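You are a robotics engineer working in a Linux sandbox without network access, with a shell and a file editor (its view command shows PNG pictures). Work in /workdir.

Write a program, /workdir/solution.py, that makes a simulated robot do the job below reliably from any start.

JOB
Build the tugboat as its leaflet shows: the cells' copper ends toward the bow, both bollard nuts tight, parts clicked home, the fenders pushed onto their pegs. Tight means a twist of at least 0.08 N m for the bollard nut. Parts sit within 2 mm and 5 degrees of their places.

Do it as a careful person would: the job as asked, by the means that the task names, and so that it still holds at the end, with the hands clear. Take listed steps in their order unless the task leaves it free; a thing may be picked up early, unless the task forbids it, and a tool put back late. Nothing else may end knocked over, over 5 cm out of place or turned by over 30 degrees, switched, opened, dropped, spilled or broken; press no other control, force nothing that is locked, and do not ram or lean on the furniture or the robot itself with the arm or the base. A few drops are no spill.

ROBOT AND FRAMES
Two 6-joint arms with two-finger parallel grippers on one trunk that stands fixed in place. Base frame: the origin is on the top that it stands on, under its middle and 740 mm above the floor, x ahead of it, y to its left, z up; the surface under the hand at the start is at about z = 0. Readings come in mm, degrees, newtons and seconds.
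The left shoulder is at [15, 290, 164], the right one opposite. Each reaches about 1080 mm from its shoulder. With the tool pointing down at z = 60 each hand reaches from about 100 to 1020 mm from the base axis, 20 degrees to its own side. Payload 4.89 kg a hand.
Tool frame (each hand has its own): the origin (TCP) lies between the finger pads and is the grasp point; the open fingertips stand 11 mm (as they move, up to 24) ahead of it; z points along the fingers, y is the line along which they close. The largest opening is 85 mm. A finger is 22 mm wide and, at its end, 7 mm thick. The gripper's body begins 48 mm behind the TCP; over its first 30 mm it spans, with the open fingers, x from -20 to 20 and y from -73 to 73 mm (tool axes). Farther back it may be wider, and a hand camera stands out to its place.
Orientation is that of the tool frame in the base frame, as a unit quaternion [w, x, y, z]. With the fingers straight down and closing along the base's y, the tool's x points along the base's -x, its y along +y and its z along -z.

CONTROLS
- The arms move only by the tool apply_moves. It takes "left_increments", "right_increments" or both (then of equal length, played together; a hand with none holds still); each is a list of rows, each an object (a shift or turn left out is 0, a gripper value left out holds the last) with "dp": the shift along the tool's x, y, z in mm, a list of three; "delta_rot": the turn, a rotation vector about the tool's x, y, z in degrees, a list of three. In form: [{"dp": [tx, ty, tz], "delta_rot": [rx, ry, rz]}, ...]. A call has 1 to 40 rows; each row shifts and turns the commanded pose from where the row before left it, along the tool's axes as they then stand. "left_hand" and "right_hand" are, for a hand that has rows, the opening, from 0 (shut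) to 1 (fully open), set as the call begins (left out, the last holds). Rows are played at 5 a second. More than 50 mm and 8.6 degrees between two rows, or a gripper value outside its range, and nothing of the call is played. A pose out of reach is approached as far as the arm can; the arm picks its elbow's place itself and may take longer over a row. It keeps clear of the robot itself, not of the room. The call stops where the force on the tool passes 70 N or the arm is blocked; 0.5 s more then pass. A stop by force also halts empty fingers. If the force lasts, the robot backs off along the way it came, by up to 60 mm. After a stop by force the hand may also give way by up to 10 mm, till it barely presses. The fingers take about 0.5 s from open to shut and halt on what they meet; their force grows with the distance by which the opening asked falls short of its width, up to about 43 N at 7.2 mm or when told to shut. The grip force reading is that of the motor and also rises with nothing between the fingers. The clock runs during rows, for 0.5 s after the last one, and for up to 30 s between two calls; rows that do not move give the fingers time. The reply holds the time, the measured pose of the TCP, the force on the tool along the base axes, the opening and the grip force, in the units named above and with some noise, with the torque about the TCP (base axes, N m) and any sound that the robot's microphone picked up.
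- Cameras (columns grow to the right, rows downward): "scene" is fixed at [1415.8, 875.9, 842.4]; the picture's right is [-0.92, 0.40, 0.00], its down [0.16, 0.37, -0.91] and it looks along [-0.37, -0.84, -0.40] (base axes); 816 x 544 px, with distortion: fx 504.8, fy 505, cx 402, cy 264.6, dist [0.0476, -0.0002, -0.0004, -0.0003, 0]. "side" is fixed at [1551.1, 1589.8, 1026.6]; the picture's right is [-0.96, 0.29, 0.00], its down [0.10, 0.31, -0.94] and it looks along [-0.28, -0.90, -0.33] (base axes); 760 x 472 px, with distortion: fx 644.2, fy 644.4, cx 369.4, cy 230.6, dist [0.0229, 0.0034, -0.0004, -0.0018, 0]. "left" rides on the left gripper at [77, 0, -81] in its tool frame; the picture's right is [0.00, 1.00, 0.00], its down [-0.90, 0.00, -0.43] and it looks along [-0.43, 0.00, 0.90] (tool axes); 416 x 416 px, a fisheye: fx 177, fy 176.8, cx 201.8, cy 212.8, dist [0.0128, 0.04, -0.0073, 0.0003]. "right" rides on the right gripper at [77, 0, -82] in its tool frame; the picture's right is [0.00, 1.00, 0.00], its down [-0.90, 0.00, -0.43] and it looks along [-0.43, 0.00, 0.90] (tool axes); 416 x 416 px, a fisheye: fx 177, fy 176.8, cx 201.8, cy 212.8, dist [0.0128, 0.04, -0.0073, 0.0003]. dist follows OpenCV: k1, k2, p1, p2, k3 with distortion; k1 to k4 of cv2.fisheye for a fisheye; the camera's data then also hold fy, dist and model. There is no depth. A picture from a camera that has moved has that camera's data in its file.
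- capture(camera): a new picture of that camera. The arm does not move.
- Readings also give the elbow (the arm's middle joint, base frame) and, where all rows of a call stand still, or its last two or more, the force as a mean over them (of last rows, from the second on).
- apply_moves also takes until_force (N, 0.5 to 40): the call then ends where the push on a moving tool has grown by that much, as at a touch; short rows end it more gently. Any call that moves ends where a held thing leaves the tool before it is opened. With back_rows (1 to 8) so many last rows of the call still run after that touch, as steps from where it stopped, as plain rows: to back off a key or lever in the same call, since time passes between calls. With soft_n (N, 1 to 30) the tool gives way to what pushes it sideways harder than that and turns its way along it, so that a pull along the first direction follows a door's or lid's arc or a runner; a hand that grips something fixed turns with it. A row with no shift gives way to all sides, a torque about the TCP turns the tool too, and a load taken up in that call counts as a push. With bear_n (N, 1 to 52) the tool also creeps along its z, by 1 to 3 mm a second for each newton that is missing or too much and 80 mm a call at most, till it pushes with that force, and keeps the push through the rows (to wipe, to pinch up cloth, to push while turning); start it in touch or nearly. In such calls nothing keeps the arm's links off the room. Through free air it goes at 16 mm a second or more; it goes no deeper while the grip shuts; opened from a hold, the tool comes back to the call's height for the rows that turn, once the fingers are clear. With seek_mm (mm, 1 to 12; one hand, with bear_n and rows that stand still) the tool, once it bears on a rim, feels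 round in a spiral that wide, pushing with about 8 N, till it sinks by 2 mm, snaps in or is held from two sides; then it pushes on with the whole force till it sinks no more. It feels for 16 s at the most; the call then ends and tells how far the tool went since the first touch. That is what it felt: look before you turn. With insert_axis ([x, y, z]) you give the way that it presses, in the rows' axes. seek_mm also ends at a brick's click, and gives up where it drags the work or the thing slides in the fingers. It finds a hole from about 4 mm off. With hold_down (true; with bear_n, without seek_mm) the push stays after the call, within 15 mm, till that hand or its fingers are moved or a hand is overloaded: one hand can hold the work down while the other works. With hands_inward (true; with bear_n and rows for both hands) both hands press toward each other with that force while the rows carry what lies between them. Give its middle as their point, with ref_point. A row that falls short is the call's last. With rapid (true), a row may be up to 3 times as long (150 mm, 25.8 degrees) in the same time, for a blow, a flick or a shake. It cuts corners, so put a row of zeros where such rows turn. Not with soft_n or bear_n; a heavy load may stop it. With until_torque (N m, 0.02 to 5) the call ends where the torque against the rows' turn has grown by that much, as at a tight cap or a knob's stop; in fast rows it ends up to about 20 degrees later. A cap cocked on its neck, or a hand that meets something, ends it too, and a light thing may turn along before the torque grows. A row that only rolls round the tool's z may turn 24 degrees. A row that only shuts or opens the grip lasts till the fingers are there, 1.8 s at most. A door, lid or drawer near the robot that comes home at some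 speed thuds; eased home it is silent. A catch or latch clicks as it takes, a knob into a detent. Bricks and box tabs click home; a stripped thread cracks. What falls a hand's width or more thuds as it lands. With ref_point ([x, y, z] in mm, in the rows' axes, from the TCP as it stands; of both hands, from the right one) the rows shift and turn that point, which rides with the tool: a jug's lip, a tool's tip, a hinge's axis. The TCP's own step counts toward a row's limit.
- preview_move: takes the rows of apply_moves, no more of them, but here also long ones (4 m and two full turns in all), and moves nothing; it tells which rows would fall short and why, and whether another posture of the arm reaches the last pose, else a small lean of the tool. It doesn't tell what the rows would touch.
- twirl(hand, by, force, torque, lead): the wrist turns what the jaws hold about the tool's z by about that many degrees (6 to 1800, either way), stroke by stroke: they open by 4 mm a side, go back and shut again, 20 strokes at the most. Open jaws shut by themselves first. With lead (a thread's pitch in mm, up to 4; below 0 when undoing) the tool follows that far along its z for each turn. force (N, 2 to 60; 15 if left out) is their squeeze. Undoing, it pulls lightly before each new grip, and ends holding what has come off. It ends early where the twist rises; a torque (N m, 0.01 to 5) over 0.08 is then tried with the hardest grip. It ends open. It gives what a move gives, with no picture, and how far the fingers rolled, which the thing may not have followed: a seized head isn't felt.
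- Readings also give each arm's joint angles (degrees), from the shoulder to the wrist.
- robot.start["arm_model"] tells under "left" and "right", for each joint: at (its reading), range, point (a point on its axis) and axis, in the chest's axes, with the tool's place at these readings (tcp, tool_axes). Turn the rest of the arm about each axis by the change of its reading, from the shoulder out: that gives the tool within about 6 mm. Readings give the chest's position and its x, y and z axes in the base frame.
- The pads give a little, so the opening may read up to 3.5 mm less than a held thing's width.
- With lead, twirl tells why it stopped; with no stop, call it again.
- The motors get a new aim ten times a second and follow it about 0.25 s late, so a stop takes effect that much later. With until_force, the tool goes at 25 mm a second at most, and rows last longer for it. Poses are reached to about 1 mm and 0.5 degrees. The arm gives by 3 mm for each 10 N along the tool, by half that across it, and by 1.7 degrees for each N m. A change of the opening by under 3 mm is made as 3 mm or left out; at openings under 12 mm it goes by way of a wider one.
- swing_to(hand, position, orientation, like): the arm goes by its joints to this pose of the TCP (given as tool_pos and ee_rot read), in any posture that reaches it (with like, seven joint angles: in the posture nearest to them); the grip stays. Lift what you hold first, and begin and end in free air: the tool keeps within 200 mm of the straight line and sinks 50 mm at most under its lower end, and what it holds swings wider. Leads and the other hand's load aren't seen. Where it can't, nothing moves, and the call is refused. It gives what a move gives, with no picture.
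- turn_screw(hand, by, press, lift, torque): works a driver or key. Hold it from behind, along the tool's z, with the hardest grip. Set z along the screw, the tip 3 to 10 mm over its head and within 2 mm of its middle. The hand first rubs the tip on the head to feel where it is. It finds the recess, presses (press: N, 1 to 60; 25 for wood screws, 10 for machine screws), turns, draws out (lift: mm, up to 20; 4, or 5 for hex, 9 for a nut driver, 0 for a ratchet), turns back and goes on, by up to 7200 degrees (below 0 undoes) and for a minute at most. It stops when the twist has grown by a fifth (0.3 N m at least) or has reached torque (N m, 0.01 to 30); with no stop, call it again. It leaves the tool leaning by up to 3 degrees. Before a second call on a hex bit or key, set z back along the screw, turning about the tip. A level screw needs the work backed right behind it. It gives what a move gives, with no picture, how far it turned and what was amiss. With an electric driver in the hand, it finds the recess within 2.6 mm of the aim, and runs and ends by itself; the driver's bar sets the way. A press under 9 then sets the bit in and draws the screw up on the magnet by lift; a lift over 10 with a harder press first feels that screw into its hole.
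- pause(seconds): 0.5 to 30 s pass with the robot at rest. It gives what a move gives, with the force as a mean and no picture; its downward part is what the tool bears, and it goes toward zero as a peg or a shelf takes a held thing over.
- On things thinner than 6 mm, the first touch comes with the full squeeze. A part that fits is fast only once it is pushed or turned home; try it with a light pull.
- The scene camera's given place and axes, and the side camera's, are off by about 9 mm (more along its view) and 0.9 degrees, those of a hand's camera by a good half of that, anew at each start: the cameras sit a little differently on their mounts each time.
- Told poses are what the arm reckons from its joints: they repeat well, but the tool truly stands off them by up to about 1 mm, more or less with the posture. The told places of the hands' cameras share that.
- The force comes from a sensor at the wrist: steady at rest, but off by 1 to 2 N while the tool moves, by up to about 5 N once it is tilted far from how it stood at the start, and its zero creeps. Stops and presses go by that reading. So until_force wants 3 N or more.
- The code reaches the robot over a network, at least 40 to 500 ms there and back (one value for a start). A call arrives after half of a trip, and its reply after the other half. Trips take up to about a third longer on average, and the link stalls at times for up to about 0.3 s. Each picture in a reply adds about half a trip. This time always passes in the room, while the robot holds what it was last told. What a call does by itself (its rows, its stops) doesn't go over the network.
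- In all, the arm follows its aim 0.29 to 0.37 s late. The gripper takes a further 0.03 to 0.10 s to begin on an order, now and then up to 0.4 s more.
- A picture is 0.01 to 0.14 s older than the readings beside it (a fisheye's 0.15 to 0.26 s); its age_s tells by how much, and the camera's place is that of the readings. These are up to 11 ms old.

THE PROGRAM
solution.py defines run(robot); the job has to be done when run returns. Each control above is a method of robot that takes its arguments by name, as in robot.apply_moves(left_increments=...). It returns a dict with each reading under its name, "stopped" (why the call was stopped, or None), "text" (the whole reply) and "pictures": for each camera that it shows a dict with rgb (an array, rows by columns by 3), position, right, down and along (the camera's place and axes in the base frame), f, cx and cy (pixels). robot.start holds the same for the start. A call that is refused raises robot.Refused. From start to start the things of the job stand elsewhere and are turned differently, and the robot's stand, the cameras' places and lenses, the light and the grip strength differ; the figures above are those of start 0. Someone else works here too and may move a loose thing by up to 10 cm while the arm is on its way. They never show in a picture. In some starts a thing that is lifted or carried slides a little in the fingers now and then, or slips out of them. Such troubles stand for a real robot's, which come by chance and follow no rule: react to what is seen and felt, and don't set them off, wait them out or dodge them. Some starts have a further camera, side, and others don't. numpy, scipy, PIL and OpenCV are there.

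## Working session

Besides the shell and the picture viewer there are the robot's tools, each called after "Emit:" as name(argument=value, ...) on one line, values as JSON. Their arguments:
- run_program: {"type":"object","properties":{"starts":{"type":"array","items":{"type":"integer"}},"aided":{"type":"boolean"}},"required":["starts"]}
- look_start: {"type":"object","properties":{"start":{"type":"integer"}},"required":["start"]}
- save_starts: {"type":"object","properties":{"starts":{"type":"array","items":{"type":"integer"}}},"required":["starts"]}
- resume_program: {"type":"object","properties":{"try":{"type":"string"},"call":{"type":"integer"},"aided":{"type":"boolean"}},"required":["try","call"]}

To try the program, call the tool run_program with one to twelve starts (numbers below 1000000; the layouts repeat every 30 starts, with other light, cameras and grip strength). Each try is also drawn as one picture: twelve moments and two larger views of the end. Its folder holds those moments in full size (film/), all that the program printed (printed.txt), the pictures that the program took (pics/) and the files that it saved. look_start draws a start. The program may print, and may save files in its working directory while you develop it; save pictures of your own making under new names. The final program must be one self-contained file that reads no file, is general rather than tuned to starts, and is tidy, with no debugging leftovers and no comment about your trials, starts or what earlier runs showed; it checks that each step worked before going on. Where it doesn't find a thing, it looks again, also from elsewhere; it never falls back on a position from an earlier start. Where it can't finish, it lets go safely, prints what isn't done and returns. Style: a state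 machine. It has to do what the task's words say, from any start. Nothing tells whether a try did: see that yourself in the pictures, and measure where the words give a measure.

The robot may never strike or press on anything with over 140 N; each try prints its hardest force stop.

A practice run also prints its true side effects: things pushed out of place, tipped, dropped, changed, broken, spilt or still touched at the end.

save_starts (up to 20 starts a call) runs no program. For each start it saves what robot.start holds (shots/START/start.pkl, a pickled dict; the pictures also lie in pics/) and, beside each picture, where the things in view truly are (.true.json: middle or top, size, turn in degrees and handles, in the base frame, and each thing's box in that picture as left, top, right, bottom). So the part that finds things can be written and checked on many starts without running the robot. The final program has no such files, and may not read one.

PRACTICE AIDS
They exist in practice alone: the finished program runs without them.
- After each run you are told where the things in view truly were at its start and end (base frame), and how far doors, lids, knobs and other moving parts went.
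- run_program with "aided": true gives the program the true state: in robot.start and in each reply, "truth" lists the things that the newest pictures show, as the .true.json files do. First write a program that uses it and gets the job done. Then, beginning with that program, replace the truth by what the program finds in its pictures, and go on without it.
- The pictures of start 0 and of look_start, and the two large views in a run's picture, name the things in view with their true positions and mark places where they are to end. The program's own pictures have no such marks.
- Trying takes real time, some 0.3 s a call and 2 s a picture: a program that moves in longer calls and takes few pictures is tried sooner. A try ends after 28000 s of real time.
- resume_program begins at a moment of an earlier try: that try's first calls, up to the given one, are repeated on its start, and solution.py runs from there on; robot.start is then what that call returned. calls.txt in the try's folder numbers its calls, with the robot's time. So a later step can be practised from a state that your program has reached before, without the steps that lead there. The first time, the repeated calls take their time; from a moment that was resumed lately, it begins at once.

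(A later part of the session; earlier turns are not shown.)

```bash
cd /workdir && sed -n 1,260p src/80_states.py
```

```text
# ---------------------------------------------------------------------------------------------
# The state machine
# ---------------------------------------------------------------------------------------------

MOST_SETBACKS = 16
HARDEST_PUSH = 48.0
NUT_PITCH, NUT_TORQUE = 1.5, 0.14


class Builder(Planner):
    """Each state is a method that does one step, checks it and returns the next state."""

    def __init__(self, robot):
        super().__init__(robot)
        self.done = 0
        self.setbacks = self.surveys = self.presses = 0
        self.hand = self.part = self.fitted = self.doubted = self.attempt = None
        self.last_seen = None
        self.wide, self.leaflet_home, self.hindered = [], None, False
        self.resume = self.wake

    @property
    def seat(self):
        return SEATS[self.done]

    @property
    def way(self):
        return self.boat.pose[:3, :3] @ self.seat.way

    @property
    def wanted(self):
        return Counter(seat.kind for seat in SEATS[self.done:])

    def handy(self, point):
        """The hand that gets over a point more easily."""
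        return min(self.hands, key=lambda hand: self.strain(hand, stance(point + 55 * EZ, 0))
                   + 0.3 * (hand is not self.hand))

    def close_ups(self, point, back, past, slants=((-80, 22), (0, -10), (80, 22))):
        """Pictures of a place from several sides, taken by the hand that gets there best."""
        hand = self.hand = self.handy(point)
        slants = sorted(slants, reverse=bool(heading(-hand.pose[:2, 0]) > 0))
        views = self.look(hand, [(point, yaw, tilt, (5, 0, back)) for yaw, tilt in slants], past)
        if len(views) < 2:
            views += self.look(hand, [(point, yaw, 0, (60, 0, back + 30)) for yaw in (-45, 45)])
        if len(views) < 2:
            raise Trouble("there is no room to look")
        return views

    def track_boat(self, views, shape, others):
        """Bring the boat's pose up to date."""
        for reach in (1, 6, 35):
            pose = climb(shape, self.boat.pose, views, reach * np.array([1, 1, 0, 0, 0, 0.6]), others, 3 + reach // 6)
            pose = fit(shape, pose, views, (1, 1, 0.02, 0.01, 0.01, 1), others)
            total, most = scores(shape, pose, views, others=others)
            if total[0] > 0.4 * most:
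                self.boat.pose = pose
                return
        raise Strayed("the boat is not where it was")

    def seated_tool(self, back=0.0):
        """Where the tool is when the part in it stands so far short of its seat."""
        return shift(*-back * self.way) @ self.boat.pose @ self.fitted @ self.hand.grasp.tool

    def shortfall(self):
        return float((self.seated_tool() - self.hand.pose)[:3, 3] @ self.way)

    def let_go(self, hand):
        """Open the fingers a little and draw them up and away."""
        load, hand.load = hand.load, None
        self.still(hand, 2, hand.grasp.width + OPEN_TO_LEAVE)
        part = Thing(load.kind, hand.pose @ load.pose)
        self.lift(hand, 30)
        return part

    def slide_leaflet(self, to):
        """Push the leaflet along its length with shut fingers till it stands at some y, and see that it does."""
        leaflet = self.fixtures[LEAFLET]
        for tolerance in (10, 15, 15):
            start, by = leaflet.pose, to - leaflet.pose[1, 3]
            if abs(by) < tolerance:
                return
            hand = self.right if by > 0 else self.left
            tool = shift(-72, hand.side * 210, 130) @ turn(EY, 35) @ stance(
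                (0, 0, 0), -90 * hand.side, -10, (-11, 0, tip_lead(0) - 18))
            beside = shift(y=18 * hand.side) @ tool
            self.park(self.other(hand), by)
            self.travel(hand, start @ beside @ shift(z=-60), 0)
            self.feel(hand, start @ beside)
            self.feel(hand, start @ shift(y=by) @ tool, 25)
            leaflet.pose = start @ shift(y=(inverse(start) @ hand.pose - tool)[1, 3])
            for pose in (beside, beside @ shift(z=-60)):
                self.go(hand, hand.line(hand.pose, leaflet.pose @ pose, 15))
            views = self.look(hand, [((x, leaflet.pose[1, 3] + hand.side * y, 300), 0, -30)
                                     for x, y in ((460, 150), (500, 0))])
            for rough in (1, 1, 0.4):
                leaflet.pose = climb(LEAFLET.shape, leaflet.pose, views, rough * np.array([15, 45, 0, 0, 0, 4]))
        if abs(to - leaflet.pose[1, 3]) > 25:
            raise Trouble("the leaflet does not slide")

    # Getting to know the bench

    def wake(self):
        for hand in self.hands:
            self.go(hand, hand.line(hand.pose, raised(hand.pose, max(340 - hand.pose[2, 3], 1)), 45))
        for hand in sorted(self.hands, key=lambda hand: -hand.side * hand.pose[1, 3]):
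            self.travel(hand, stance((500, hand.side * 240, 340), 0), WIDEST)
        return self.find_hull

    def find_hull(self):
        """Find the hull and the things round it roughly, from high up."""
        for x in (0, 60, -50):
            self.wide = []
            for hand in self.hands:
                for place, tilt in (((540 + x, hand.side * 180, 260), 0), ((440 + x, hand.side * 240, 300), -30)):
                    self.travel(hand, stance(place, 0, tilt))
                    self.wide.append(self.snap(hand))
            pose = find_boat(HULL.shape, Patch(self.wide, (500, 0), (250, 400), []), [])
            if pose is not None:
                self.boat = Thing(HULL, pose)
                self.note_fixtures()
                return self.calibrate
        raise Trouble("the hull is nowhere to be seen")

    def note_fixtures(self):
        for hand in self.hands:
            balance([view for view in self.wide if view.camera is hand.camera], shift(*self.boat.pose[:3, 3] + 62 * EX))
        found = find_fixtures(self.boat.pose, self.wide)[1:]
        self.fixtures = {kind: Thing(kind, pose) for kind, (_, pose) in zip((WORKMAT, BENCHTOP, LEAFLET), found)}

    def calibrate(self):
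        """Learn how each camera sits on its hand, from views all round the hull."""
        for hand in self.hands:
            point = self.boat.pose[:3, 3] + 30 * EZ
            views = self.look(hand, [(point, -hand.side * yaw, tilt, seen_at) for yaw, tilt, seen_at in (
                (-80, 0, (30, 0, 85)), (0, 20, (10, 30, 95)), (0, -20, (50, -40, 105)), (90, 0, (0, 0, 80)),
                (80, 10, (80, 40, 95)), (130, -20, (20, -30, 90)), (170, 15, (60, 0, 110)))])
            if len(views) < 4:
                raise Trouble("there is no room to look at the hull")
            self.boat.pose = calibrate(HULL.shape, self.boat.pose, views)
            if rate(HULL, self.boat.pose, views, [])[1] < 0.5:
                raise Trouble("the views of the hull do not agree")
            self.wide += views[-1:]
        self.note_fixtures()
        self.wide, self.resume = [], self.choose
        return self.survey

    def survey(self):
        """Look the whole bench over for the parts still wanted, each time from other places."""
        mat, views = self.fixtures[WORKMAT].pose, []
        yaw, height, out = ((0, 130, 0), (70, 120, 40), (-70, 150, 80))[self.surveys % 3]
        self.surveys += 1
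        for hand in sorted(self.hands, key=lambda hand: abs(hand.pose[1, 3])):
            views += self.look(hand, [((mat[0, 3] + dx * way, mat[1, 3] + hand.side * dy, 0), yaw, 0, (77, 0, height))
                                      for dy, way in ((100, 1), (240, -1), (370 + out, 1)) for dx in (-125, 0, 125)])
        others = self.others(*self.loose)
        patch = Patch(views, mat[:2, 3] + (10, 0), (200 + out, 480 + out), others)
        self.loose = take_stock(self.wanted, patch, mat, others)
        return self.choose

    def slide_needed(self):
        """How far the leaflet has to go for the arms to get to the next part, or to where it may lie."""
        places = [(thing.middle, 3 if thing.kind is self.seat.kind else 0) for thing in self.loose]
        if not any(weight for _, weight in places):
            places.append((carry(self.fixtures[WORKMAT].pose, (150, 350 * (-1) ** self.surveys, 0)), 3))

        def want(place, by):
            hand = self.left if place[1] > 0 else self.right
            room = max(self.arm_gap(hand, stance(place + 20 * EZ, 0, tilt), slid=by) for tilt in (0, -25))
            return np.clip(18 - room, 0, 60)

        if all(want(place, 0) < 8 for place, weight in places if weight):
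            return 0
        slides = [by for by in range(-200, 201, 20) if not by or abs(self.fixtures[LEAFLET].pose[1, 3] + by) < 150]
        return min(slides, key=lambda by: sum((weight + 0.2) * want(place, by) for place, weight in places)
                   + 0.05 * abs(by) + 10 * bool(by))

    def make_room(self):
        """Slide the leaflet out of an arm's way. It is put back at the end."""
        y = self.fixtures[LEAFLET].pose[1, 3]
        self.leaflet_home = y if self.leaflet_home is None else self.leaflet_home
        self.setbacks, self.hindered = self.setbacks + 1, False
        self.slide_leaflet(y + self.slide_needed())
        return self.choose

    def seek_boat(self):
        """Seek the boat round the place where it was, from high up."""
        hand, (x, y), views = self.hand, self.boat.pose[:2, 3], []
        for dx, dy in ((40, -70), (120, 0), (40, 70)):
            self.travel(hand, stance((x + dx, y + dy, 300), 0))
            views.append(self.snap(hand))
        others = self.others(self.boat)
        pose = find_boat(self.boat.kind.shape, Patch(views, (x, y), (150, 150), others), others)
        if pose is None:
            raise Strayed("the boat is nowhere to be seen")
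        self.boat.pose = pose
        return self.route if hand.load else self.resume

    # Taking a part

    def choose(self):
        if self.done == len(SEATS):
            return None
        parts = [thing for thing in self.loose if thing.kind is self.seat.kind]
        if self.hindered and self.slide_needed():
            return self.make_room
        if not parts:
            self.setbacks, self.hindered = self.setbacks + 2, True
            return self.survey
        self.part = min(parts, key=lambda part: self.strain(self.handy(part.middle), stance(part.middle, 0)))
        return self.examine

    def examine(self):
        """Look at the part closely, to see what it is and how it lies."""
        part, others = self.part, self.others(self.part)
        views = self.close_ups(part.middle, 28 + 0.9 * part.kind.shape.radius, others)
        open_to = self.wanted - Counter(FENDER for thing in self.loose if thing.kind is FENDER and thing is not part)
        rivals = [kind for group in ALIKE if part.kind in group for kind in group if open_to[kind] or kind is part.kind]
        share, self.part = recognise(rivals, part.middle * (1, 1, 0), views, others)
        self.loose.remove(part)
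        if share < self.part.kind.sure:
            self.last_seen = part.middle
            return self.hunt
        self.part.pose = scrutinise(self.part, views, others)
        self.part.pose = level_out(self.part, views, others)
        self.loose = [thing for thing in self.loose if not thing.overlaps(self.part)] + [self.part]
        return self.pick if self.part.kind is self.seat.kind else self.choose

    def hunt(self):
        """Seek a part round the place where it was last seen."""
        self.setbacks, self.resume = self.setbacks + 1, self.choose
        hand, others = self.handy(self.last_seen), self.others()
        views = self.look(hand, [((self.last_seen[0] + dx, self.last_seen[1] + dy, 0), 0, 0, (77, 0, 135))
                                 for dx, dy in ((-65, -65), (65, -65), (65, 65), (-65, 65))])
        found = search({self.seat.kind: 1}, Patch(views, self.last_seen[:2], (150, 150), others, 200), others)
        self.loose += found
        if not found:
            return self.choose
        self.part = found[0]
        return self.examine

    def pick(self):
        part, others = self.part, self.others(self.part)
        self.hand, grasp, part.pose = hand, _, _ = self.choose_grasp(part, self.seat)
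        shape, tool = part.kind.shape, part.pose @ grasp.tool
        self.attempt = hand, tool
        way = way_in(tool)
        above = carry(part.pose, shape.corners)[:, 2].max() + 10 - carry(tool, gripper(grasp.opening).corners)[:, 2].min()
        self.park(self.other(hand))
        self.travel(hand, shift(*way * above / way[2]) @ tool, grasp.opening)

        view = self.snap(hand)
        pose = fit(shape, part.pose, [view], (1, 1, 0.02, 0.01, 0.01, 1.5), others)
        checked = self.doubted is not None and np.linalg.norm(self.doubted - part.middle) < 2
        if rate(part.kind, pose, [view], others)[1] > part.kind.sure:
            part.pose, tool = pose, pose @ grasp.tool
        elif not checked and view.sees(part.middle[None], others)[0]:
            self.doubted = part.middle
            return self.examine
```

```bash
cd /workdir && sed -n 261,520p src/80_states.py; cat dev/hook.py dev/e7.py
```

```text
        self.settle(hand, shift(*way * (above - 5) / way[2]) @ tool, 0.6)
        if self.feel(hand, tool, 6) and np.linalg.norm((hand.pose - tool)[:3, 3]) > 3:
            raise Trouble(f"the fingers met something over the {part.kind.name}")
        self.settle(hand, tool, 0.6)
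        self.still(hand, 2, 0)
        if not -4 < hand.opening - grasp.width < 2:
            self.still(hand, 2, grasp.opening)
            raise Trouble(f"the fingers did not close well on the {part.kind.name}")
        held = inverse(grasp.tool)
        middle = carry(held, shape.middle)
        miss = inverse(hand.pose) @ tool
        step = np.r_[carry(miss, middle) - middle, spin(miss)] * (1, 0, 1, 0, 1, 0)
        self.hold(hand, Thing(part.kind, nudge(held, step, middle)), grasp)
        self.loose.remove(part)
        hand.seen = inverse(hand.pose) @ climb(shape, hand.pose @ hand.load.pose, [self.snap(hand)],
                                               (0.7, 0.7, 0.7, 0, 0, 0), others, 3)
        self.lift(hand, 25)
        return self.route

    def hold(self, hand, load, grasp):
        hand.load, hand.grasp = load, Grasp(inverse(load.pose), grasp.width, grasp.opening)

    def route(self):
        """Take the part to its seat if the hand can set it there as it holds it."""
        cost, pose = self.seating(self.hand, self.hand.grasp, self.seat, self.others(), DETOUR + 2 * TURN_OVER)
        if pose is None or self.place_to_lay(cost)[1] is not None:
            return self.lay_down
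        self.fitted = inverse(self.boat.pose) @ pose
        return self.align

    def place_to_lay(self, limit):
        hand, others = self.hand, self.others()
        return self.laying(hand, hand.grasp, self.seat, self.free_spots(hand, hand.pose[:3, 3], others), others, limit)

    def lay_down(self):
        """Set the part on the mat, turned toward the way that it has to stand."""
        hand, (_, pose) = self.hand, self.place_to_lay(np.inf)
        if pose is None:
            raise Trouble(f"no room to lay the {hand.load.kind.name} down")
        self.setbacks += 1
        tool = pose @ hand.grasp.tool
        self.attempt = hand, tool
        self.travel(hand, raised(tool, 20))
        self.feel(hand, raised(tool, -1.5), 3.5)
        self.part = self.let_go(hand)
        self.loose.append(self.part)
        return self.examine

    # Seating it

    def slip(self, view):
        """Bring the part's place in the fingers up to date. Returns how far it has slid."""
        hand, others = self.hand, self.others()
        shape, before, axes = hand.load.kind.shape, view.tool @ hand.seen, view.tool[:3, :3]
        pose = climb(shape, before, [view], (0.3, 0, 3, 0, 4, 0), others, axes=axes)
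        (old, most), (new, _) = (scores(shape, place, [view], others=others) for place in (before, pose))
        self.report = (new[0] - old[0]) / most, old[0] / most, (carry(pose, shape.middle) - carry(before, shape.middle)) @ axes, spin(inverse(before) @ pose)
        if new[0] - old[0] < 0.25 * most:
            pose = before
        view.carried.append((shape, pose))
        hand.seen = inverse(view.tool) @ pose
        self.hold(hand, Thing(hand.load.kind, hand.seen @ inverse(before) @ view.tool @ hand.load.pose), hand.grasp)
        return np.linalg.norm(carry(pose, shape.corners) - carry(before, shape.corners), axis=1).max()

    def align(self):
        """Bring the part over its seat, and see how it lies in the fingers and how the boat stands."""
        hand, seat, views = self.hand, self.seat, []
        aside = 110 * self.boat.pose[:3, 1] * np.sign(self.boat.pose[0, 1]) * (seat.kind is DECK)
        for offset in (aside + 45 * EZ, 0 * EZ):
            self.travel(hand, shift(*offset) @ self.seated_tool(seat.entry + 8))
            views.append(self.snap(hand))
            if self.slip(views[-1]) > 4:
                return self.lay_down
            self.track_boat(views, self.boat.kind.shape, self.others(self.boat))
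        return self.insert

    def insert(self):
        hand, seat = self.hand, self.seat
        if seat.kind is FENDER:
            helper, (_, pose) = self.other(hand), self.backing(hand, self.seated_tool(), seat)
            if pose is None:
                raise Trouble("the other hand can't back the boat")
            self.travel(helper, shift(*8 * self.way) @ pose, 0)
            self.settle(helper, pose, 0.6)
        self.settle(hand, self.seated_tool(seat.entry + 3))
        self.sounds.clear()
        self.feel(hand, self.seated_tool(-3))
        self.bear(hand, self.way, 5 if seat.kind is NUT else 30)
        if self.shortfall() > seat.entry - 2:
            self.bear(hand, self.way, 8 if seat.kind is NUT else 30, seek_mm=4)
        if seat.kind is NUT:
            return self.start_nut
        if not self.sounds and seat.kind is not MAST:
            self.bear(hand, self.way, HARDEST_PUSH)
        self.presses = 0
        self.resume = self.check
        self.let_go(hand)
        if seat.kind is FENDER:
            self.go(helper, helper.line(helper.pose, shift(*10 * self.way) @ helper.pose, 5))
        return self.check

    def twirl(self, hand, degrees, torque):
        return self.note(self.robot.twirl(hand=hand.name, by=degrees, force=15, torque=torque, lead=NUT_PITCH))

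    def start_nut(self):
        if self.shortfall() > self.seat.entry - 2:
            raise Trouble("the nut does not go onto its stud")
        self.hand.load, self.resume = None, self.check
        self.twirl(self.hand, 450, 0.05)
        return self.tighten

    def tighten(self):
        """One hand holds the deck down at the far end while the other screws the nut tight."""
        nut = (self.boat.pose @ self.seat.pose)[:3, 3]
        side = np.sign(nut[1] - self.boat.pose[1, 3])
        hand = next(hand for hand in self.hands if hand.side == side)
        helper = self.other(hand)
        if hand is not self.hand:
            grip = stance(self.hand.pose[:3, 3], 0)
            self.park(helper)
            self.travel(hand, raised(grip, 25), 32)
            self.settle(hand, grip)
        self.hand = hand
        place = carry(self.boat.pose, (-79 if self.seat.pose[0, 3] > 0 else 68, 0, DECK_TOP))
        rest = stance(place, 90 * side, 12, (11, 0, tip_lead(0)))
        self.travel(helper, raised(rest, 10), 0)
        self.feel(helper, raised(rest, -4))
        self.bear(helper, -EZ, 10, hold_down=True)
        for _ in range(4):
            stopped = self.twirl(hand, 1080, NUT_TORQUE)
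            if stopped:
                break
        self.lift(hand, 30)
        self.lift(helper, 30)
        if "torque" not in (stopped or ""):
            raise Trouble("the nut did not get tight")
        return self.check

    def check(self):
        """See whether the part is home."""
        seat = self.seat
        shape, place = seat.kind.shape, self.boat.pose @ seat.pose
        views = self.close_ups(carry(place, shape.middle), 50 + 0.4 * shape.radius, self.others(), ((-70, 5), (70, 5)))
        if seat.kind is DECK:
            self.track_boat(views, boat_with(SEATS[:self.done + 1]).shape, self.others(self.boat))
        else:
            self.track_boat(views, self.boat.kind.shape, self.others(self.boat) + [(shape, place)])
        place, others = self.boat.pose @ self.fitted, self.others()
        pose = climb(shape, place, views, (1.5, 1.5, 3, 4, 4, 4), others)
        pose = fit(shape, pose, views, (1, 1, 1, 2, 2, 2), others)
        total, most = scores(shape, pose, views, others=others)
        off = carry(pose, shape.middle) - carry(place, shape.middle)
        proud, tilt = -off @ self.way, mismatch(seat.kind, pose, place)
        self.report = off @ self.boat.pose[:3, :3], tilt, total[0] / most
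        in_line = total[0] > 0.15 * most and np.linalg.norm(off + proud * self.way) < 2.5 and tilt < 12
        firm = self.sounds or self.presses or seat.kind in (NUT, FENDER)
        if in_line and firm and proud < 1.6:
            return self.tick_off
        if in_line and self.presses < 2 and seat.kind not in (NUT, FENDER):
            return self.press
        self.setbacks += 1
        self.part, self.resume = Thing(seat.kind, pose), self.choose
        self.loose.append(self.part)
        return self.examine

    def press(self):
        """Push the part home with the fingertips: shut, or astride the top of the mast."""
        hand, seat = self.hand, self.seat
        self.presses += 1
        place, opening = self.boat.pose @ seat.pose, 8 * (seat.kind is MAST)
        middle, top = carry(place, seat.kind.shape.middle), carry(place, seat.kind.shape.corners)[:, 2].max()
        tool = stance(middle, 90 * -hand.side, 0, (0, 0, tip_lead(opening)))
        self.travel(hand, raised(tool, top - middle[2] + seat.entry + 3), opening)
        if not self.feel(hand, tool):
            raise Trouble(f"the fingers did not meet the {seat.name}")
        self.bear(hand, -EZ, HARDEST_PUSH, 10)
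        self.lift(hand, 30)
        return self.check

    def tick_off(self):
        self.done += 1
        self.boat.kind = boat_with(SEATS[:self.done])
        self.setbacks, self.shunned, self.hindered, self.resume = 0, [], False, self.choose
        return self.choose

    # When things go wrong, and the end

    def recover(self):
        """Draw the hands up out of whatever they met, and take the step up again."""
        self.shunned += [self.attempt] if self.attempt else []
        self.attempt = None
        for hand in self.hands:
            if hand.pose[2, 3] < 200:
                self.lift(hand, 40)
        return self.lay_down if self.hand and self.hand.load else self.resume

    def after(self, trouble):
        """The state that follows a step that went wrong."""
        self.setbacks, self.hindered = self.setbacks + 1, not isinstance(trouble, (Slipped, Strayed))
        if isinstance(trouble, Slipped):
            self.last_seen = carry(self.hand.pose, self.hand.load.middle)
            self.hand.load, self.resume = None, self.hunt
        return self.seek_boat if isinstance(trouble, Strayed) else self.recover

    def set_down(self):
        """Lower what is still held onto a free place of the mat, or else where the hand is."""
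        hand = self.hand
        if hand and hand.load:
            try:
                self.lay_down()
            except Trouble:
                self.feel(hand, raised(hand.pose, -hand.pose[2, 3]))
                hand.load = None
                self.still(hand, 2, hand.opening + OPEN_TO_LEAVE)
                self.lift(hand, 60)

    def put_leaflet_back(self):
        if self.leaflet_home is not None:
            self.slide_leaflet(self.leaflet_home)

    def withdraw(self):
        for hand in self.hands:
            self.park(hand)


def run(robot):
    builder = Builder(robot)
    state = builder.wake
    while state and builder.setbacks <= MOST_SETBACKS:
        try:
            state = state()
        except (Trouble, robot.Refused) as trouble:
            state = builder.after(trouble)
    for state in (builder.set_down, builder.put_leaflet_back, builder.withdraw):
        try:
            state()
        except (Trouble, robot.Refused) as trouble:
            print(f"Not done ({state.__name__}): {trouble}.")
    if builder.done < len(SEATS):
        print("Not fitted:", ", ".join(seat.name for seat in SEATS[builder.done:]))

import pickle, time, inspect, os, sys
np.set_printoptions(suppress=True, precision=1, linewidth=200)
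_n = [0]; _calls = [0]; _B = [None]; _state = ['']; _truth = {}
KN = {k.name: k for k in [k for g in ALIKE for k in g] + [WORKMAT, BENCHTOP, LEAFLET]}
_tr = open('trace.txt', 'w', buffering=1)
_tally = Counter()
def log(*a): print(*a, file=_tr)
def _dump(self):
    return dict(boat=self.boat and self.boat.pose, fix={k.name: t.pose for k, t in self.fixtures.items()}, loose=[(t.kind.name, t.pose) for t in self.loose], done=self.done, order=[s.name for s in SEATS], fitted=self.fitted,
                cams={h.name: (h.camera.mount, h.camera.cast) for h in self.hands}, surveys=self.surveys, home=self.leaflet_home)
def _s(self, hand):
    r = self.robot.capture(camera=hand.name); p = r["pictures"][hand.name]; _calls[0] += 1
    q = dict(p); q['tool'] = (hand.pose[:3, 3], hand.pose[:3, :3]); q['width'] = hand.opening; q['truth'] = r.get('truth')
    if q['truth']: _truth['now'] = q['truth']
    q['state'] = dict(_dump(self), mount=hand.camera.mount, cast=hand.camera.cast, load=hand.load and (hand.load.kind.name, hand.load.pose))
    pickle.dump(q, open(f'v{_n[0]:03d}_{hand.name[0]}_{_state[0]}.pkl', 'wb')); _n[0] += 1
    v = View(p, hand.camera, hand.pose, hand.opening); v.truth = q['truth']; return v
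Body.snap = _s
_note = Body.note
def _nt(self, r):
    _calls[0] += 1
    x = [k + ' ' + str(v) for k, v in r.items() if 'leant' in k]
    if x: log('   LEANT', x, r['clock'], r['left_tool_pos'], r['right_tool_pos']); _tally['LEANT'] += 1
    self.clock = r['clock']
    try: return _note(self, r)
    finally:
        fs = [f for f in inspect.stack(0)[1:5] if f.function in ('feel', 'bear', 'twirl')]
        extra = {k: v for k, v in r.items() if not k.startswith(('left', 'right', 'chest', 'text', 'clock', 'stopped', 'pictures', 'truth', 'hardest', 'stops so'))}
        if fs or r['stopped'] or extra:
            f = fs[-1] if fs else None; h = f.frame.f_locals['hand'] if f else self.hand or self.left
            what = (f.function + str(f.frame.f_locals.get('force', '')) + ('seek' if 'seek_mm' in f.frame.f_locals.get('options', {}) else '')) if f else 'go'
            e = ''
            if _state[0] in ('insert', 'start_nut', 'tighten') and h is self.hand and h.grasp: e = f'err {(h.pose - self.seated_tool())[:3, 3] @ self.boat.pose[:3, :3]}'
            else: e = f'at {h.pose[:3, 3]}'
            log(f"    {what} {h.name[0]} {e} F{h.force} w{h.opening}", (r['stopped'] or '')[:150].replace('the force on the tool changed by as much as was asked; the commanded pose now lies on the row', 'TOUCH|').split('|')[0].replace('stopped in row', 'row'), extra or '')
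Body.note = _nt
def _true(kind, at):
    c = [t for t in _truth.get('now', []) if t['name'].endswith(kind.name)]
    return min(c, key=lambda t: np.linalg.norm(t['centre'] - at)) if c else None
def _wrap(name, f):
    def g(self):
        _state[0] = name; t0 = time.process_time(); v0 = _n[0]; done = self.done
        if name == 'choose': pickle.dump(dict(_dump(self), model=self.model), open(f'c{_calls[0]:04d}_{self.done}.st', 'wb'))
        try: nxt = f(self)
        except Exception as e:
            log(f'  {name} TROUBLE {e!r} t{getattr(self, "clock", 0):.0f} v{v0}'); _tally[f'{done}{name}'] += 1; raise
        info = ''
        if name == 'tick_off': return nxt
        if name == 'choose':
            if self.done < len(SEATS): log(f'== {self.done} {self.seat.name} call {_calls[0]} t{getattr(self, "clock", 0):.0f}')
            return nxt
        if name in ('examine', 'hunt') and self.part:
            t = _true(self.part.kind, self.part.middle)
            info = f'{self.part.kind.name} {self.part.middle} up {self.part.pose[2, :3].round(2).tolist()}' + (f" dtrue {t['centre'] - self.part.middle} tilt {t['tilt']}" if t else '')
        if name in ('pick', 'align') and self.hand.load:
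            h = self.hand; m = h.load.middle; t = _true(h.load.kind, carry(h.pose, m))
            info = f'{h.name[0]} tilt {slant(h.pose):.0f} yaw {heading(-h.pose[:2, 0]):.0f} load {m} ry {spin(h.load.pose).round(0)}'
            if name == 'align': info = info.split(' ry')[0] + ' slip %.2f/%.2f %s %s' % self.report + f' boat {self.boat.pose[:2, 3]} {heading(self.boat.pose[:2, 0]):.1f}' + (f" dtrue {(t['centre'] - carry(h.pose, m)) @ h.pose[:3, :3]}" if t else '')
        if name in ('make_room', 'put_leaflet_back', 'calibrate'): L = self.fixtures[LEAFLET].pose; info = f'leaflet {L[:2, 3]} {spin(L)[2]:.1f}'
        if name == 'check':
            s = SEATS[done]; t = _true(s.kind, (self.boat.pose @ s.pose)[:3, 3]); o, a, r = self.report
            info = f'off {o} ang {a:.1f} share {r:.2f}' + (f" true {carry(inverse(self.boat.pose), t['centre']) - carry(s.pose, s.kind.shape.middle)}" if t else '')
        if name != 'route': log(f'  {name}>{nxt and nxt.__name__} v{v0} cpu{time.process_time() - t0:.0f} {info}')
        return nxt
    g.__name__ = name
    return g
for _k, _f in list(vars(Builder).items()):
    if inspect.isfunction(_f) and list(inspect.signature(_f).parameters) == ['self'] and _k not in ('shortfall', 'note_fixtures', 'slide_needed'): setattr(Builder, _k, _wrap(_k, _f))
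_init = Builder.__init__
def _i(self, robot):
    st = None
    if os.path.exists('/workdir/dev/resume.txt') and robot.start['clock'] > 5:
        f = open('/workdir/dev/resume.txt').read().strip(); st = pickle.load(open(f, 'rb')); robot.start['arm_model'] = st['model']
        _calls[0] = int(os.path.basename(f)[1:5])
    _init(self, robot); self.model = robot.start['arm_model']
    if st:
        self.done, self.surveys = st['done'], st['surveys']; self.boat = Thing(boat_with(SEATS[:self.done]), st['boat'])
        self.fixtures = {KN[k]: Thing(KN[k], x) for k, x in st['fix'].items()}; self.loose = [Thing(KN[k], x) for k, x in st['loose']]
        for h in self.hands: h.camera.mount, h.camera.cast = st['cams'][h.name]
        self.leaflet_home = st.get('home')
        self.wake = self.resume = self.choose
Builder.__init__ = _i
_run = run
def run(robot):
    _run(robot); import resource; print('troubles', dict(_tally), 'MB', resource.getrusage(resource.RUSAGE_SELF).ru_maxrss // 1024)

_S = int(os.getcwd().split('start')[-1])
_PLAN = eval(open('/workdir/dev/plan.txt').read())
_order = _PLAN.get(_S, _PLAN.get('*'))
if _order:
    _all = list(SEATS); SEATS[:] = [_all[i] for i in _order] + [s for i, s in enumerate(_all) if i not in _order]
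    _ch = Builder.choose
    def choose(self): return None if self.done == len(_order) else _ch(self)
    Builder.choose = choose
```

```bash
cd /workdir && cat src/30_view.py
```

```text
# ---------------------------------------------------------------------------------------------
# Pictures, and fitting shapes to them
# ---------------------------------------------------------------------------------------------

# How the paints look under neutral light. A colour is given by its redness, its yellowness and its
# brightness against the surroundings; a paint by streaks: share, both ends, spread of tint and light.
LOOKS = {
    MAT: [(0.85, (-0.14, 0.09, -0.05), (-0.16, 0.09, 0.05), 0.018, 0.12),
          (0.15, (-0.09, 0.16, -0.1), (-0.2, 0.08, -0.3), 0.03, 0.25)],
    BENCH: [(0.7, (-0.01, 0.04, -0.05), (-0.02, 0.02, 0.08), 0.017, 0.12),
            (0.3, (-0.02, 0, -0.05), (0.08, 0.17, 0), 0.025, 0.18)],
    WHITE: [(0.5, (0, 0.05, 0.2), (0, 0, 0.9), 0.025, 0.2),
            (0.5, (0.06, 0.12, 0.3), (-0.05, 0.12, -0.3), 0.03, 0.2)],
    BLACK: [(0.6, (0.06, 0.07, -1.1), (0.02, 0.03, -0.5), 0.025, 0.35),
            (0.3, (-0.07, 0.08, -1.4), (-0.03, 0.07, -0.3), 0.08, 0.2),
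            (0.15, (0.03, 0.05, -0.4), (0, 0.02, 0.5), 0.025, 0.3)],
    YELLOW: [(0.8, (0, 0.35, 0.3), (0.32, 1.11, -0.2), 0.045, 0.32),
             (0.2, (-0.02, 0.08, 0.6), (0, 0.35, 0.3), 0.04, 0.3)],
    RED: [(1, (0.33, 0.22, -0.1), (1.37, 0.66, -0.12), 0.04, 0.3)],
    GREEN: [(1, (-0.3, 0.15, -0.09), (-0.75, 0.22, -0.35), 0.055, 0.3)],
    COPPER: [(1, (0.08, 0.28, -0.1), (0.64, 0.92, -0.36), 0.057, 0.33)],
    TAN: [(0.3, (0, 0, 0.55), (0, 0.2, 0.25), 0.03, 0.2),
          (0.7, (-0.04, 0.17, 0.2), (0.35, 0.6, -0.05), 0.03, 0.25)],
    STEEL: [(0.4, (0, 0, 0.9), (0.05, 0.1, 0), 0.03, 0.25),
            (0.6, (-0.19, 0.09, -0.65), (0.03, 0.05, -0.2), 0.035, 0.25)],
    BLUE: [(1, (-0.03, -0.2, 0.3), (-0.5, -1.17, -0.54), 0.045, 0.35)],
    CREAM: [(1, (-0.01, 0.04, 0.7), (0.02, 0.22, -0.3), 0.04, 0.2)],
    GREY: [(1, (0.01, 0.02, 0.6), (0.02, 0.04, -0.2), 0.025, 0.25)],
    WOOD: [(1, (0.2, 0.2, 0.1), (0.9, 0.7, -0.2), 0.15, 0.35)],
}
MAT_TINT = np.array([0.95, 1.11, 0.94])
COLOUR_AXES = (np.linspace(-1.5, 2.0, 141), np.linspace(-1.6, 1.3, 88), np.linspace(-1.8, 1.2, 16))


def streak(colours, start, end, tint, light):
    """The density, at these colours, of a paint that lies between two colours."""
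    spread = np.array([tint, tint, light])
    way, off = np.subtract(end, start) / spread, (colours - start) / spread
    off = off - np.clip(off @ way / (way @ way), 0, 1)[:, None] * way
    return (1 + (off ** 2).sum(1) / 6) ** -4.5 / spread.prod() / (1 + np.linalg.norm(way) / 2.7)


@functools.lru_cache(maxsize=None)
def densities():
    """For each paint, how common each colour is on it."""
    grid = np.stack(np.meshgrid(*COLOUR_AXES, indexing="ij"), -1).reshape(-1, 3)
    table = np.full((NOTHING + 1, len(grid)), 0.02, np.float32)
    for paint, streaks in LOOKS.items():
        table[paint] += sum(share * streak(grid, *rest) for share, *rest in streaks)
    table[ANY], table[NOTHING] = table[WHITE:ANY].max(0), table[:ANY].mean(0)
    return table


def sample(image, uv):
    """Bilinear values of an image at any array of pixel places."""
    flat = np.asarray(uv, np.float32).reshape(-1, 2)
    count = len(flat)
    rows = np.resize(flat, (count // 1024 + 1, 1024, 2)) if count else np.zeros((1, 1, 2), np.float32)
    values = cv2.remap(image, rows, None, cv2.INTER_LINEAR, borderMode=cv2.BORDER_REPLICATE)
    return values.reshape(-1, *image.shape[2:])[:count].reshape(*np.shape(uv)[:-1], *image.shape[2:])


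def sureness(strength):
    return strength ** 2 / (strength ** 2 + 0.07 ** 2)


@dataclass(eq=False)
class Camera:
    """What has been learnt about a hand camera: how it sits on its mount, and its colour cast."""
    mount: np.ndarray = field(default_factory=lambda: np.eye(4))
    cast: np.ndarray = field(default_factory=lambda: np.ones(3))


class View:
    """A picture from a hand camera, with the place it was taken from."""

    FIELD = 63.0
    WAYS = 8

    def __init__(self, picture, camera, tool, opening):
        self.rgb = np.asarray(picture["rgb"], np.uint8)
        self.focal = np.array([picture["f"], picture["fy"]])
        self.centre = np.array([picture["cx"], picture["cy"]])
        self.bend = np.array(picture["dist"], float)
        self.told = shift(*picture["position"])
        axes = np.column_stack([picture[key] for key in ("right", "down", "along")])
        self.told[:3, :3] = Rotation.from_matrix(axes).as_matrix()
        self.camera, self.tool, self.opening = camera, tool, round(min(opening, WIDEST))
        self.smooth = cv2.GaussianBlur(self.rgb.astype(np.float32), (0, 0), 0.6)
        self.level = cv2.GaussianBlur(self.smooth.mean(2), (0, 0), 2.0) + 25
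        self.carried = [(gripper(self.opening, 0.5), tool)]
        self.layers, self.drawn = {}, None

    @property
    def pose(self):
        return self.told @ self.camera.mount

    @property
    def eye(self):
        return self.pose[:3, 3]

    def _bent(self, theta):
        k, t2 = self.bend, theta * theta
        return theta * (1 + t2 * (k[0] + t2 * (k[1] + t2 * (k[2] + t2 * k[3]))))

    def pixels(self, points):
        pose = self.pose
        local = (points - pose[:3, 3]) @ pose[:3, :3]
        out = np.maximum(np.hypot(local[..., 0], local[..., 1]), 1e-9)
        scale = self._bent(np.minimum(np.arctan2(out, local[..., 2]), 1.6)) / out
        return local[..., :2] * scale[..., None] * self.focal + self.centre

    def flow(self, points):
        """The pixels of points, and how these move with each axis of space."""
        uv = self.pixels(points + np.vstack([np.zeros(3), 0.2 * np.eye(3)])[:, None])
        return uv[0], ((uv[1:] - uv[0]) / 0.2).transpose(1, 2, 0)

    def shows(self, points):
        """Which points lie in the lens's field and are not behind the gripper."""
        pose = self.pose
        inside = unit(points - pose[:3, 3]) @ pose[:3, 2] > np.cos(np.radians(self.FIELD))
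        inside[inside] = ~hidden(points[inside], pose[:3, 3], *self.carried[0])
        return inside

    def features(self):
        """Redness, yellowness and brightness against the surroundings, for each pixel."""
        whiteness = np.clip((self.smooth.min(2, keepdims=True) - 215) / 35, 0, 1)
        rgb = self.smooth / (self.camera.cast.astype(np.float32) ** (1 - whiteness))
        grey = rgb.mean(2) + 8
        small = cv2.resize(np.minimum(grey, 255).astype(np.uint8), None, fx=0.25, fy=0.25)
        around = cv2.resize(cv2.medianBlur(small, 21), grey.shape[::-1])
        brightness = np.log(grey / np.maximum(around, 8)) + 0.35 * whiteness[..., 0] ** 2
        red, green, blue = rgb.transpose(2, 0, 1)
        return (red - green) / grey, ((red + green) / 2 - blue) / grey, brightness

    def colours(self):
        """Each pixel's column in the table of densities."""
        index = 0
        for values, axis in zip(self.features(), COLOUR_AXES):
            cell = np.clip(np.rint((values - axis[0]) / (axis[1] - axis[0])), 0, len(axis) - 1)
            index = index * len(axis) + cell.astype(np.int32)
        return index.ravel()

    def ridges(self):
        """For each of a few directions and each pixel, how surely an edge is crossed there."""
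        du, dv = (cv2.Sobel(self.smooth, cv2.CV_32F, *d, scale=0.125) for d in ((1, 0), (0, 1)))
        uu, uv, vv = ((a * b).sum(2) for a, b in ((du, du), (du, dv), (dv, dv)))
        maps = []
        for c, s in circle((0, 0), 1, 2 * self.WAYS)[:self.WAYS].astype(np.float32):
            over = np.maximum(c * c * uu + 2 * c * s * uv + s * s * vv, 0)
            steep = np.sqrt(over) - 0.8 * np.sqrt(np.maximum(uu + vv - over, 0))
            maps.append((255 * sureness(np.maximum(steep, 0) / self.level)).astype(np.uint8).ravel())
        return np.array(maps)

    def rays(self):
        """The directions, in the camera's frame, of every other pixel of every other row."""
        v, u = np.mgrid[:self.level.shape[0]:2, :self.level.shape[1]:2] + 0.5
        flat = (np.column_stack([u.ravel(), v.ravel()]) - self.centre) / self.focal
        thetas = np.linspace(0, 1.5, 100)
        theta = np.interp(np.linalg.norm(flat, axis=1), self._bent(thetas), thetas)[:, None]
        return np.hstack([unit(flat) * np.sin(theta), np.cos(theta)]).astype(np.float32)

    def backdrop(self, others):
        """For each pixel, how far off the known (shape, pose) pairs are, and their paint."""
        others = [*others, *self.carried]
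        keys = [(shape, (inverse(pose) @ self.pose).tobytes()) for shape, pose in others]
        if self.drawn is None or self.drawn[0] != keys:
            depths, paints = np.full(len(self.rays), np.inf, np.float32), np.full(len(self.rays), NOTHING, np.uint8)
            for key, (shape, pose) in zip(keys, others):
                if key not in self.layers:
                    depth, paint = sight(np.zeros(3), self.rays, [(shape, inverse(self.pose) @ pose)])
                    met = np.flatnonzero(np.isfinite(depth)).astype(np.int32)
                    self.layers[key] = met, depth[met].astype(np.float32), paint[met].astype(np.uint8)
                met, depth, paint = self.layers[key]
                first = depth < depths[met]
                depths[met[first]], paints[met[first]] = depth[first], paint[first]
            rows, columns = self.level.shape
            self.drawn = keys, *(a.reshape(rows // 2, columns // 2).repeat(2, 0).repeat(2, 1).ravel()
                                 for a in (depths, paints))
        return self.drawn[1:]

    def sees(self, points, others):
        """Which points are shown and not behind any of the known things."""
        depths = self.backdrop(others)[0][self.cells(self.pixels(points))]
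        return self.shows(points) & (depths > np.linalg.norm(points - self.eye, axis=1) - 4)

    def odds(self, paints, cells, others):
        """How much the pixels speak for these paints rather than for what is known to be there."""
        table, colours = densities(), self.colours[cells]
        otherwise = 0.7 * table[self.backdrop(others)[1][cells], colours] + 0.3 * table[NOTHING, colours]
        return np.log(np.minimum(table[paints, colours] / otherwise, 12) + 0.1)

    def cells(self, uv):
        """Flat indices of the nearest pixels."""
        rows, columns = self.level.shape
        whole = (uv + 0.5).astype(np.int32)
        return np.clip(whole[..., 1], 0, rows - 1) * columns + np.clip(whole[..., 0], 0, columns - 1)

    def find_edges(self, uv, across, reach):
        """How far along its normal the picture's edge lies from each pixel, and how sure that is."""
        steps = np.arange(-reach - 1.5, reach + 1.6, 0.5)
        places = uv[:, None] + across[:, None] * steps[:, None]
        beside = np.column_stack([across[:, 1], -across[:, 0]])[:, None]
        left, middle, right = (sample(self.smooth, places + k * beside) for k in (-1, 0, 1))
        profile = (left + 2 * middle + right) / 4
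        over = np.linalg.norm(profile[:, 4:] - profile[:, :-4], axis=-1) / 2
        steep = np.maximum(over - 0.3 * np.linalg.norm(right - left, axis=-1)[:, 2:-2], 0)
        peak = (steep[:, 1:-1] >= steep[:, :-2]) & (steep[:, 1:-1] > steep[:, 2:])
        strength = steep[:, 1:-1] / sample(self.level, uv)[:, None]
        merit = peak * np.sqrt(strength) * np.exp(-0.5 * (steps[3:-3] / (0.7 * reach)) ** 2)
        best, rows = merit.argmax(1), np.arange(len(uv))
        before, at, after = (steep[rows, best + k] for k in range(3))
        fine = 0.5 * (before - after) / np.minimum(before - 2 * at + after, -1e-6)
        return steps[best + 3] + 0.5 * np.clip(fine, -1, 1), peak[rows, best] * sureness(strength[rows, best])


def sight(eye, rays, others):
    """How far each ray goes before it meets one of some (shape, pose) pairs, and the paint there."""
    depths, paints = np.full(len(rays), np.inf), np.full(len(rays), NOTHING)
    for shape, pose in others:
        middle = carry(pose, shape.middle) - eye
        near = np.flatnonzero(middle @ middle - np.maximum(rays @ middle, 0) ** 2 < shape.radius ** 2)
        if len(near):
            depth, paint = shape.cast(carry(inverse(pose), eye), rays[near] @ pose[:3, :3])
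            first = depth < depths[near]
            depths[near[first]], paints[near[first]] = depth[first], paint[first]
    return depths, paints


def hidden(points, eye, shape, pose):
    return sight(eye, unit(points - eye), [(shape, pose)])[0] < np.linalg.norm(points - eye, axis=1) - 1.5


class Outline:
    """The edge points of a placed shape that a view shows."""

    def __init__(self, shape, pose, view, others=()):
        eye = carry(inverse(pose), view.eye)
        points, ways = shape.edges(eye)
        beside = np.cross(ways, unit(points - eye))
        both_sides = points + 0.45 * unit(beside) * np.array([1, -1])[:, None, None]
        depth, paints = (a.reshape(2, -1) for a in shape.cast(eye, unit(both_sides.reshape(-1, 3) - eye)))
        seen = depth.max(0) > np.linalg.norm(points - eye, axis=1) - 0.7
        seen &= np.linalg.norm(beside, axis=1) > 0.25
        seen[seen] = view.sees(carry(pose, points[seen]), others)
        self.index = np.flatnonzero(seen)
        self.points = carry(pose, points[seen])
        self.uv, self.flow = view.flow(self.points)
        way = np.einsum("nij,nj->ni", self.flow, ways[seen] @ pose[:3, :3].T)
        self.length = np.linalg.norm(way, axis=1) * shape.spacing
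        self.across = unit(way[:, ::-1] * (1, -1))
        self.contrast = paints[0, seen] != paints[1, seen]

    def equations(self, view, reach, about):
        """Rows, pixel errors and weights that tie a small motion about a point to the picture."""
        error, sure = view.find_edges(self.uv, self.across, reach)
        gradient = np.einsum("ni,nij->nj", self.across, self.flow)
        rows = np.hstack([gradient, np.radians(np.cross(self.points - about, gradient))])
        return rows, error, sure * np.where(self.contrast, 1.0, 0.35) / (1 + (error / (0.3 * reach)) ** 2)


def displaced(uv, flow, levers, steps):
    """The pixels of points after each of many small motions."""
    motion = np.concatenate([flow, np.radians(np.cross(levers[:, None], flow))], axis=2)
    moves = steps.astype(np.float32) @ motion.reshape(-1, 6).T.astype(np.float32)
    return uv.astype(np.float32) + moves.reshape(len(steps), -1, 2)


def scores(shape, pose, views, steps=np.zeros((1, 6)), others=()):
    """How well the pictures bear out a shape after each small step, and the most they could."""
    about = carry(pose, shape.middle)
    total, most = np.zeros(len(steps)), 0.0
    for view in views:
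        edge = Outline(shape, pose, view, others)
        cells = view.cells(displaced(edge.uv, edge.flow, edge.points - about, steps))
        way = np.rint(np.arctan2(edge.across[:, 1], edge.across[:, 0]) / np.pi * view.WAYS).astype(int)
        weight, bar = edge.length * np.where(edge.contrast, 1, 0.5), np.where(edge.contrast, 0.4, 0.25)
        total += (view.ridges[way % view.WAYS, cells] / np.float32(255) - bar) @ weight
        most += (1 - bar) @ weight

        eye = carry(inverse(pose), view.eye)
        skin = shape.skin[((eye - shape.skin[:, :3]) * shape.skin[:, 3:6]).sum(1) > 0]
        thinning = 1 + len(skin) // 400
        skin = skin[::thinning]
        points = carry(pose, skin[:, :3])
        seen = view.sees(points, others) & ~hidden(points, view.eye, shape, pose) & (skin[:, 7] != ANY)
        skin, points = skin[seen], points[seen]
        uv, flow = view.flow(points)
        normals = skin[:, 3:6] @ pose[:3, :3].T
        pixels = np.abs((np.cross(flow[:, 0], flow[:, 1]) * normals).sum(1)) * skin[:, 6] * thinning
        cells = view.cells(displaced(uv, flow, points - about, steps))
        pixels *= min(0.1, 0.3 * edge.length.sum() / (pixels.sum() + 1))
        total += view.odds(skin[:, 7].astype(int), cells, others) @ pixels
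        most += 2 * pixels[view.backdrop(others)[1][view.cells(uv)] != skin[:, 7]].sum()
    return total, most


def blotchiness(shape, pose, views, middle, reach, others):
    """How uneven the pictures' colours are within each face of a placed shape, and in the ground round it."""
    disc = np.array([uv for uv in itertools.product(np.linspace(-reach, reach, 64), repeat=2) if np.hypot(*uv) < reach])
    total = 0.0
    for view in views:
        sideways = unit(np.cross(middle - view.eye, view.pose[:3, 1]))
        points = middle + disc @ np.array([sideways, np.cross(unit(middle - view.eye), sideways)])
        points = points[view.shows(points)]
        uv, eye, rays = view.pixels(points), carry(inverse(pose), view.eye), unit(points - view.eye) @ pose[:3, :3]
        behind, labels = (layer[view.cells(uv)] for layer in view.backdrop(others))
        depths, labels = shape.cast(eye, rays)[0], labels.astype(int)
        met = depths < behind + 4
        labels[met] = NOTHING + 1 + shape.faces(eye + rays[met] * depths[met, None])
        colours = np.log(sample(view.smooth, uv) + 15)
        colours += 6 * (colours - colours.mean(1, keepdims=True))
        means = np.column_stack([np.bincount(labels, channel) / np.bincount(labels).clip(1) for channel in colours.T])
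        total += np.log(np.linalg.norm(colours - means[labels], axis=1).sum() + 1)
    return total


def fit(shape, pose, views, slack, others=(), reaches=(2.5, 2, 1.5), axes=np.eye(3)):
    """Draw a pose onto the pictures' edges. Slack is how far it may go along and about the axes."""
    frame = np.kron(np.eye(2), axes)
    prior = frame @ np.diag(3 / np.square(slack)) @ frame.T
    gone = np.zeros(6)
    for reach in reaches:
        about = carry(pose, shape.middle)
        normal, pull = prior.copy(), -prior @ gone
        for view in views:
            rows, error, weight = Outline(shape, pose, view, others).equations(view, reach, about)
            normal += (rows.T * weight) @ rows
            pull += rows.T @ (weight * error)
        step = np.linalg.solve(normal, pull)
        pose, gone = nudge(pose, step, about), gone + step
    return pose


def climb(shape, pose, views, spread, others=(), rounds=5, cost=None, axes=np.eye(3)):
    """Search round a pose, ever more finely, for the one that the pictures bear out best."""
    dice = np.random.default_rng(0)
    for level in range(rounds):
        throws = dice.normal(size=(400, 6)) * (dice.random((400, 6)) < 0.7) * np.sign(spread)
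        throws[0] = 0
        steps = (throws * spread * 0.65 ** level) @ np.kron(np.eye(2), axes.T)
        total, most = scores(shape, pose, views, steps, others)
        if cost:
            total = total - most * cost(pose, steps)
        best = np.argsort(-total)[:8]
        alike = best[(np.abs(throws[best] - throws[best[0]]) <= 1.5).all(1)]
        pose = nudge(pose, steps[alike].mean(0), carry(pose, shape.middle))
    return pose


def calibrate(shape, pose, views):
    """Correct a camera's mount from its views of a standing thing, and return that thing's pose."""
    camera, about = views[0].camera, carry(pose, shape.middle)
    slack = np.array([20, 20, 0.3, 0.02, 0.02, 10, 6, 6, 6, 1, 1, 1])
    marks = shape.corners[::20]
    seen = [climb(shape, pose, [view], [8, 8, 5, 1, 1, 1.5], rounds=7) for view in views]
    pixels = np.array([view.pixels(carry(place, marks)) for view, place in zip(views, seen)])

    def misses(step):
        camera.mount = nudge(np.eye(4), step[6:], np.zeros(3))
        points = carry(nudge(pose, step[:6], about), marks)
        return np.append(np.array([view.pixels(points) for view in views]) - pixels, step / slack)

    gone = least_squares(misses, np.zeros(12), loss="soft_l1", x_scale=slack).x
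    misses(gone)
    pose = nudge(pose, gone[:6], about)
    prior = np.diag(3 / slack ** 2)
    for reach in (4, 3, 2.5, 2, 2, 1.5, 1.5):
        about = carry(pose, shape.middle)
        normal, pull = prior.copy(), -prior @ gone
        for view in views:
            rows, error, weight = Outline(shape, pose, view).equations(view, reach, about)
            from_eye = rows[:, 3:] + np.radians(np.cross(about - view.eye, rows[:, :3]))
            rows = np.hstack([rows, -rows[:, :3] @ view.pose[:3, :3], -from_eye @ view.pose[:3, :3]])
            normal += (rows.T * weight) @ rows
            pull += rows.T @ (weight * error)
        step = np.linalg.solve(normal, pull)
        pose, gone = nudge(pose, step[:6], about), gone + step
        camera.mount = camera.mount @ nudge(np.eye(4), step[6:], np.zeros(3))
    return pose
```

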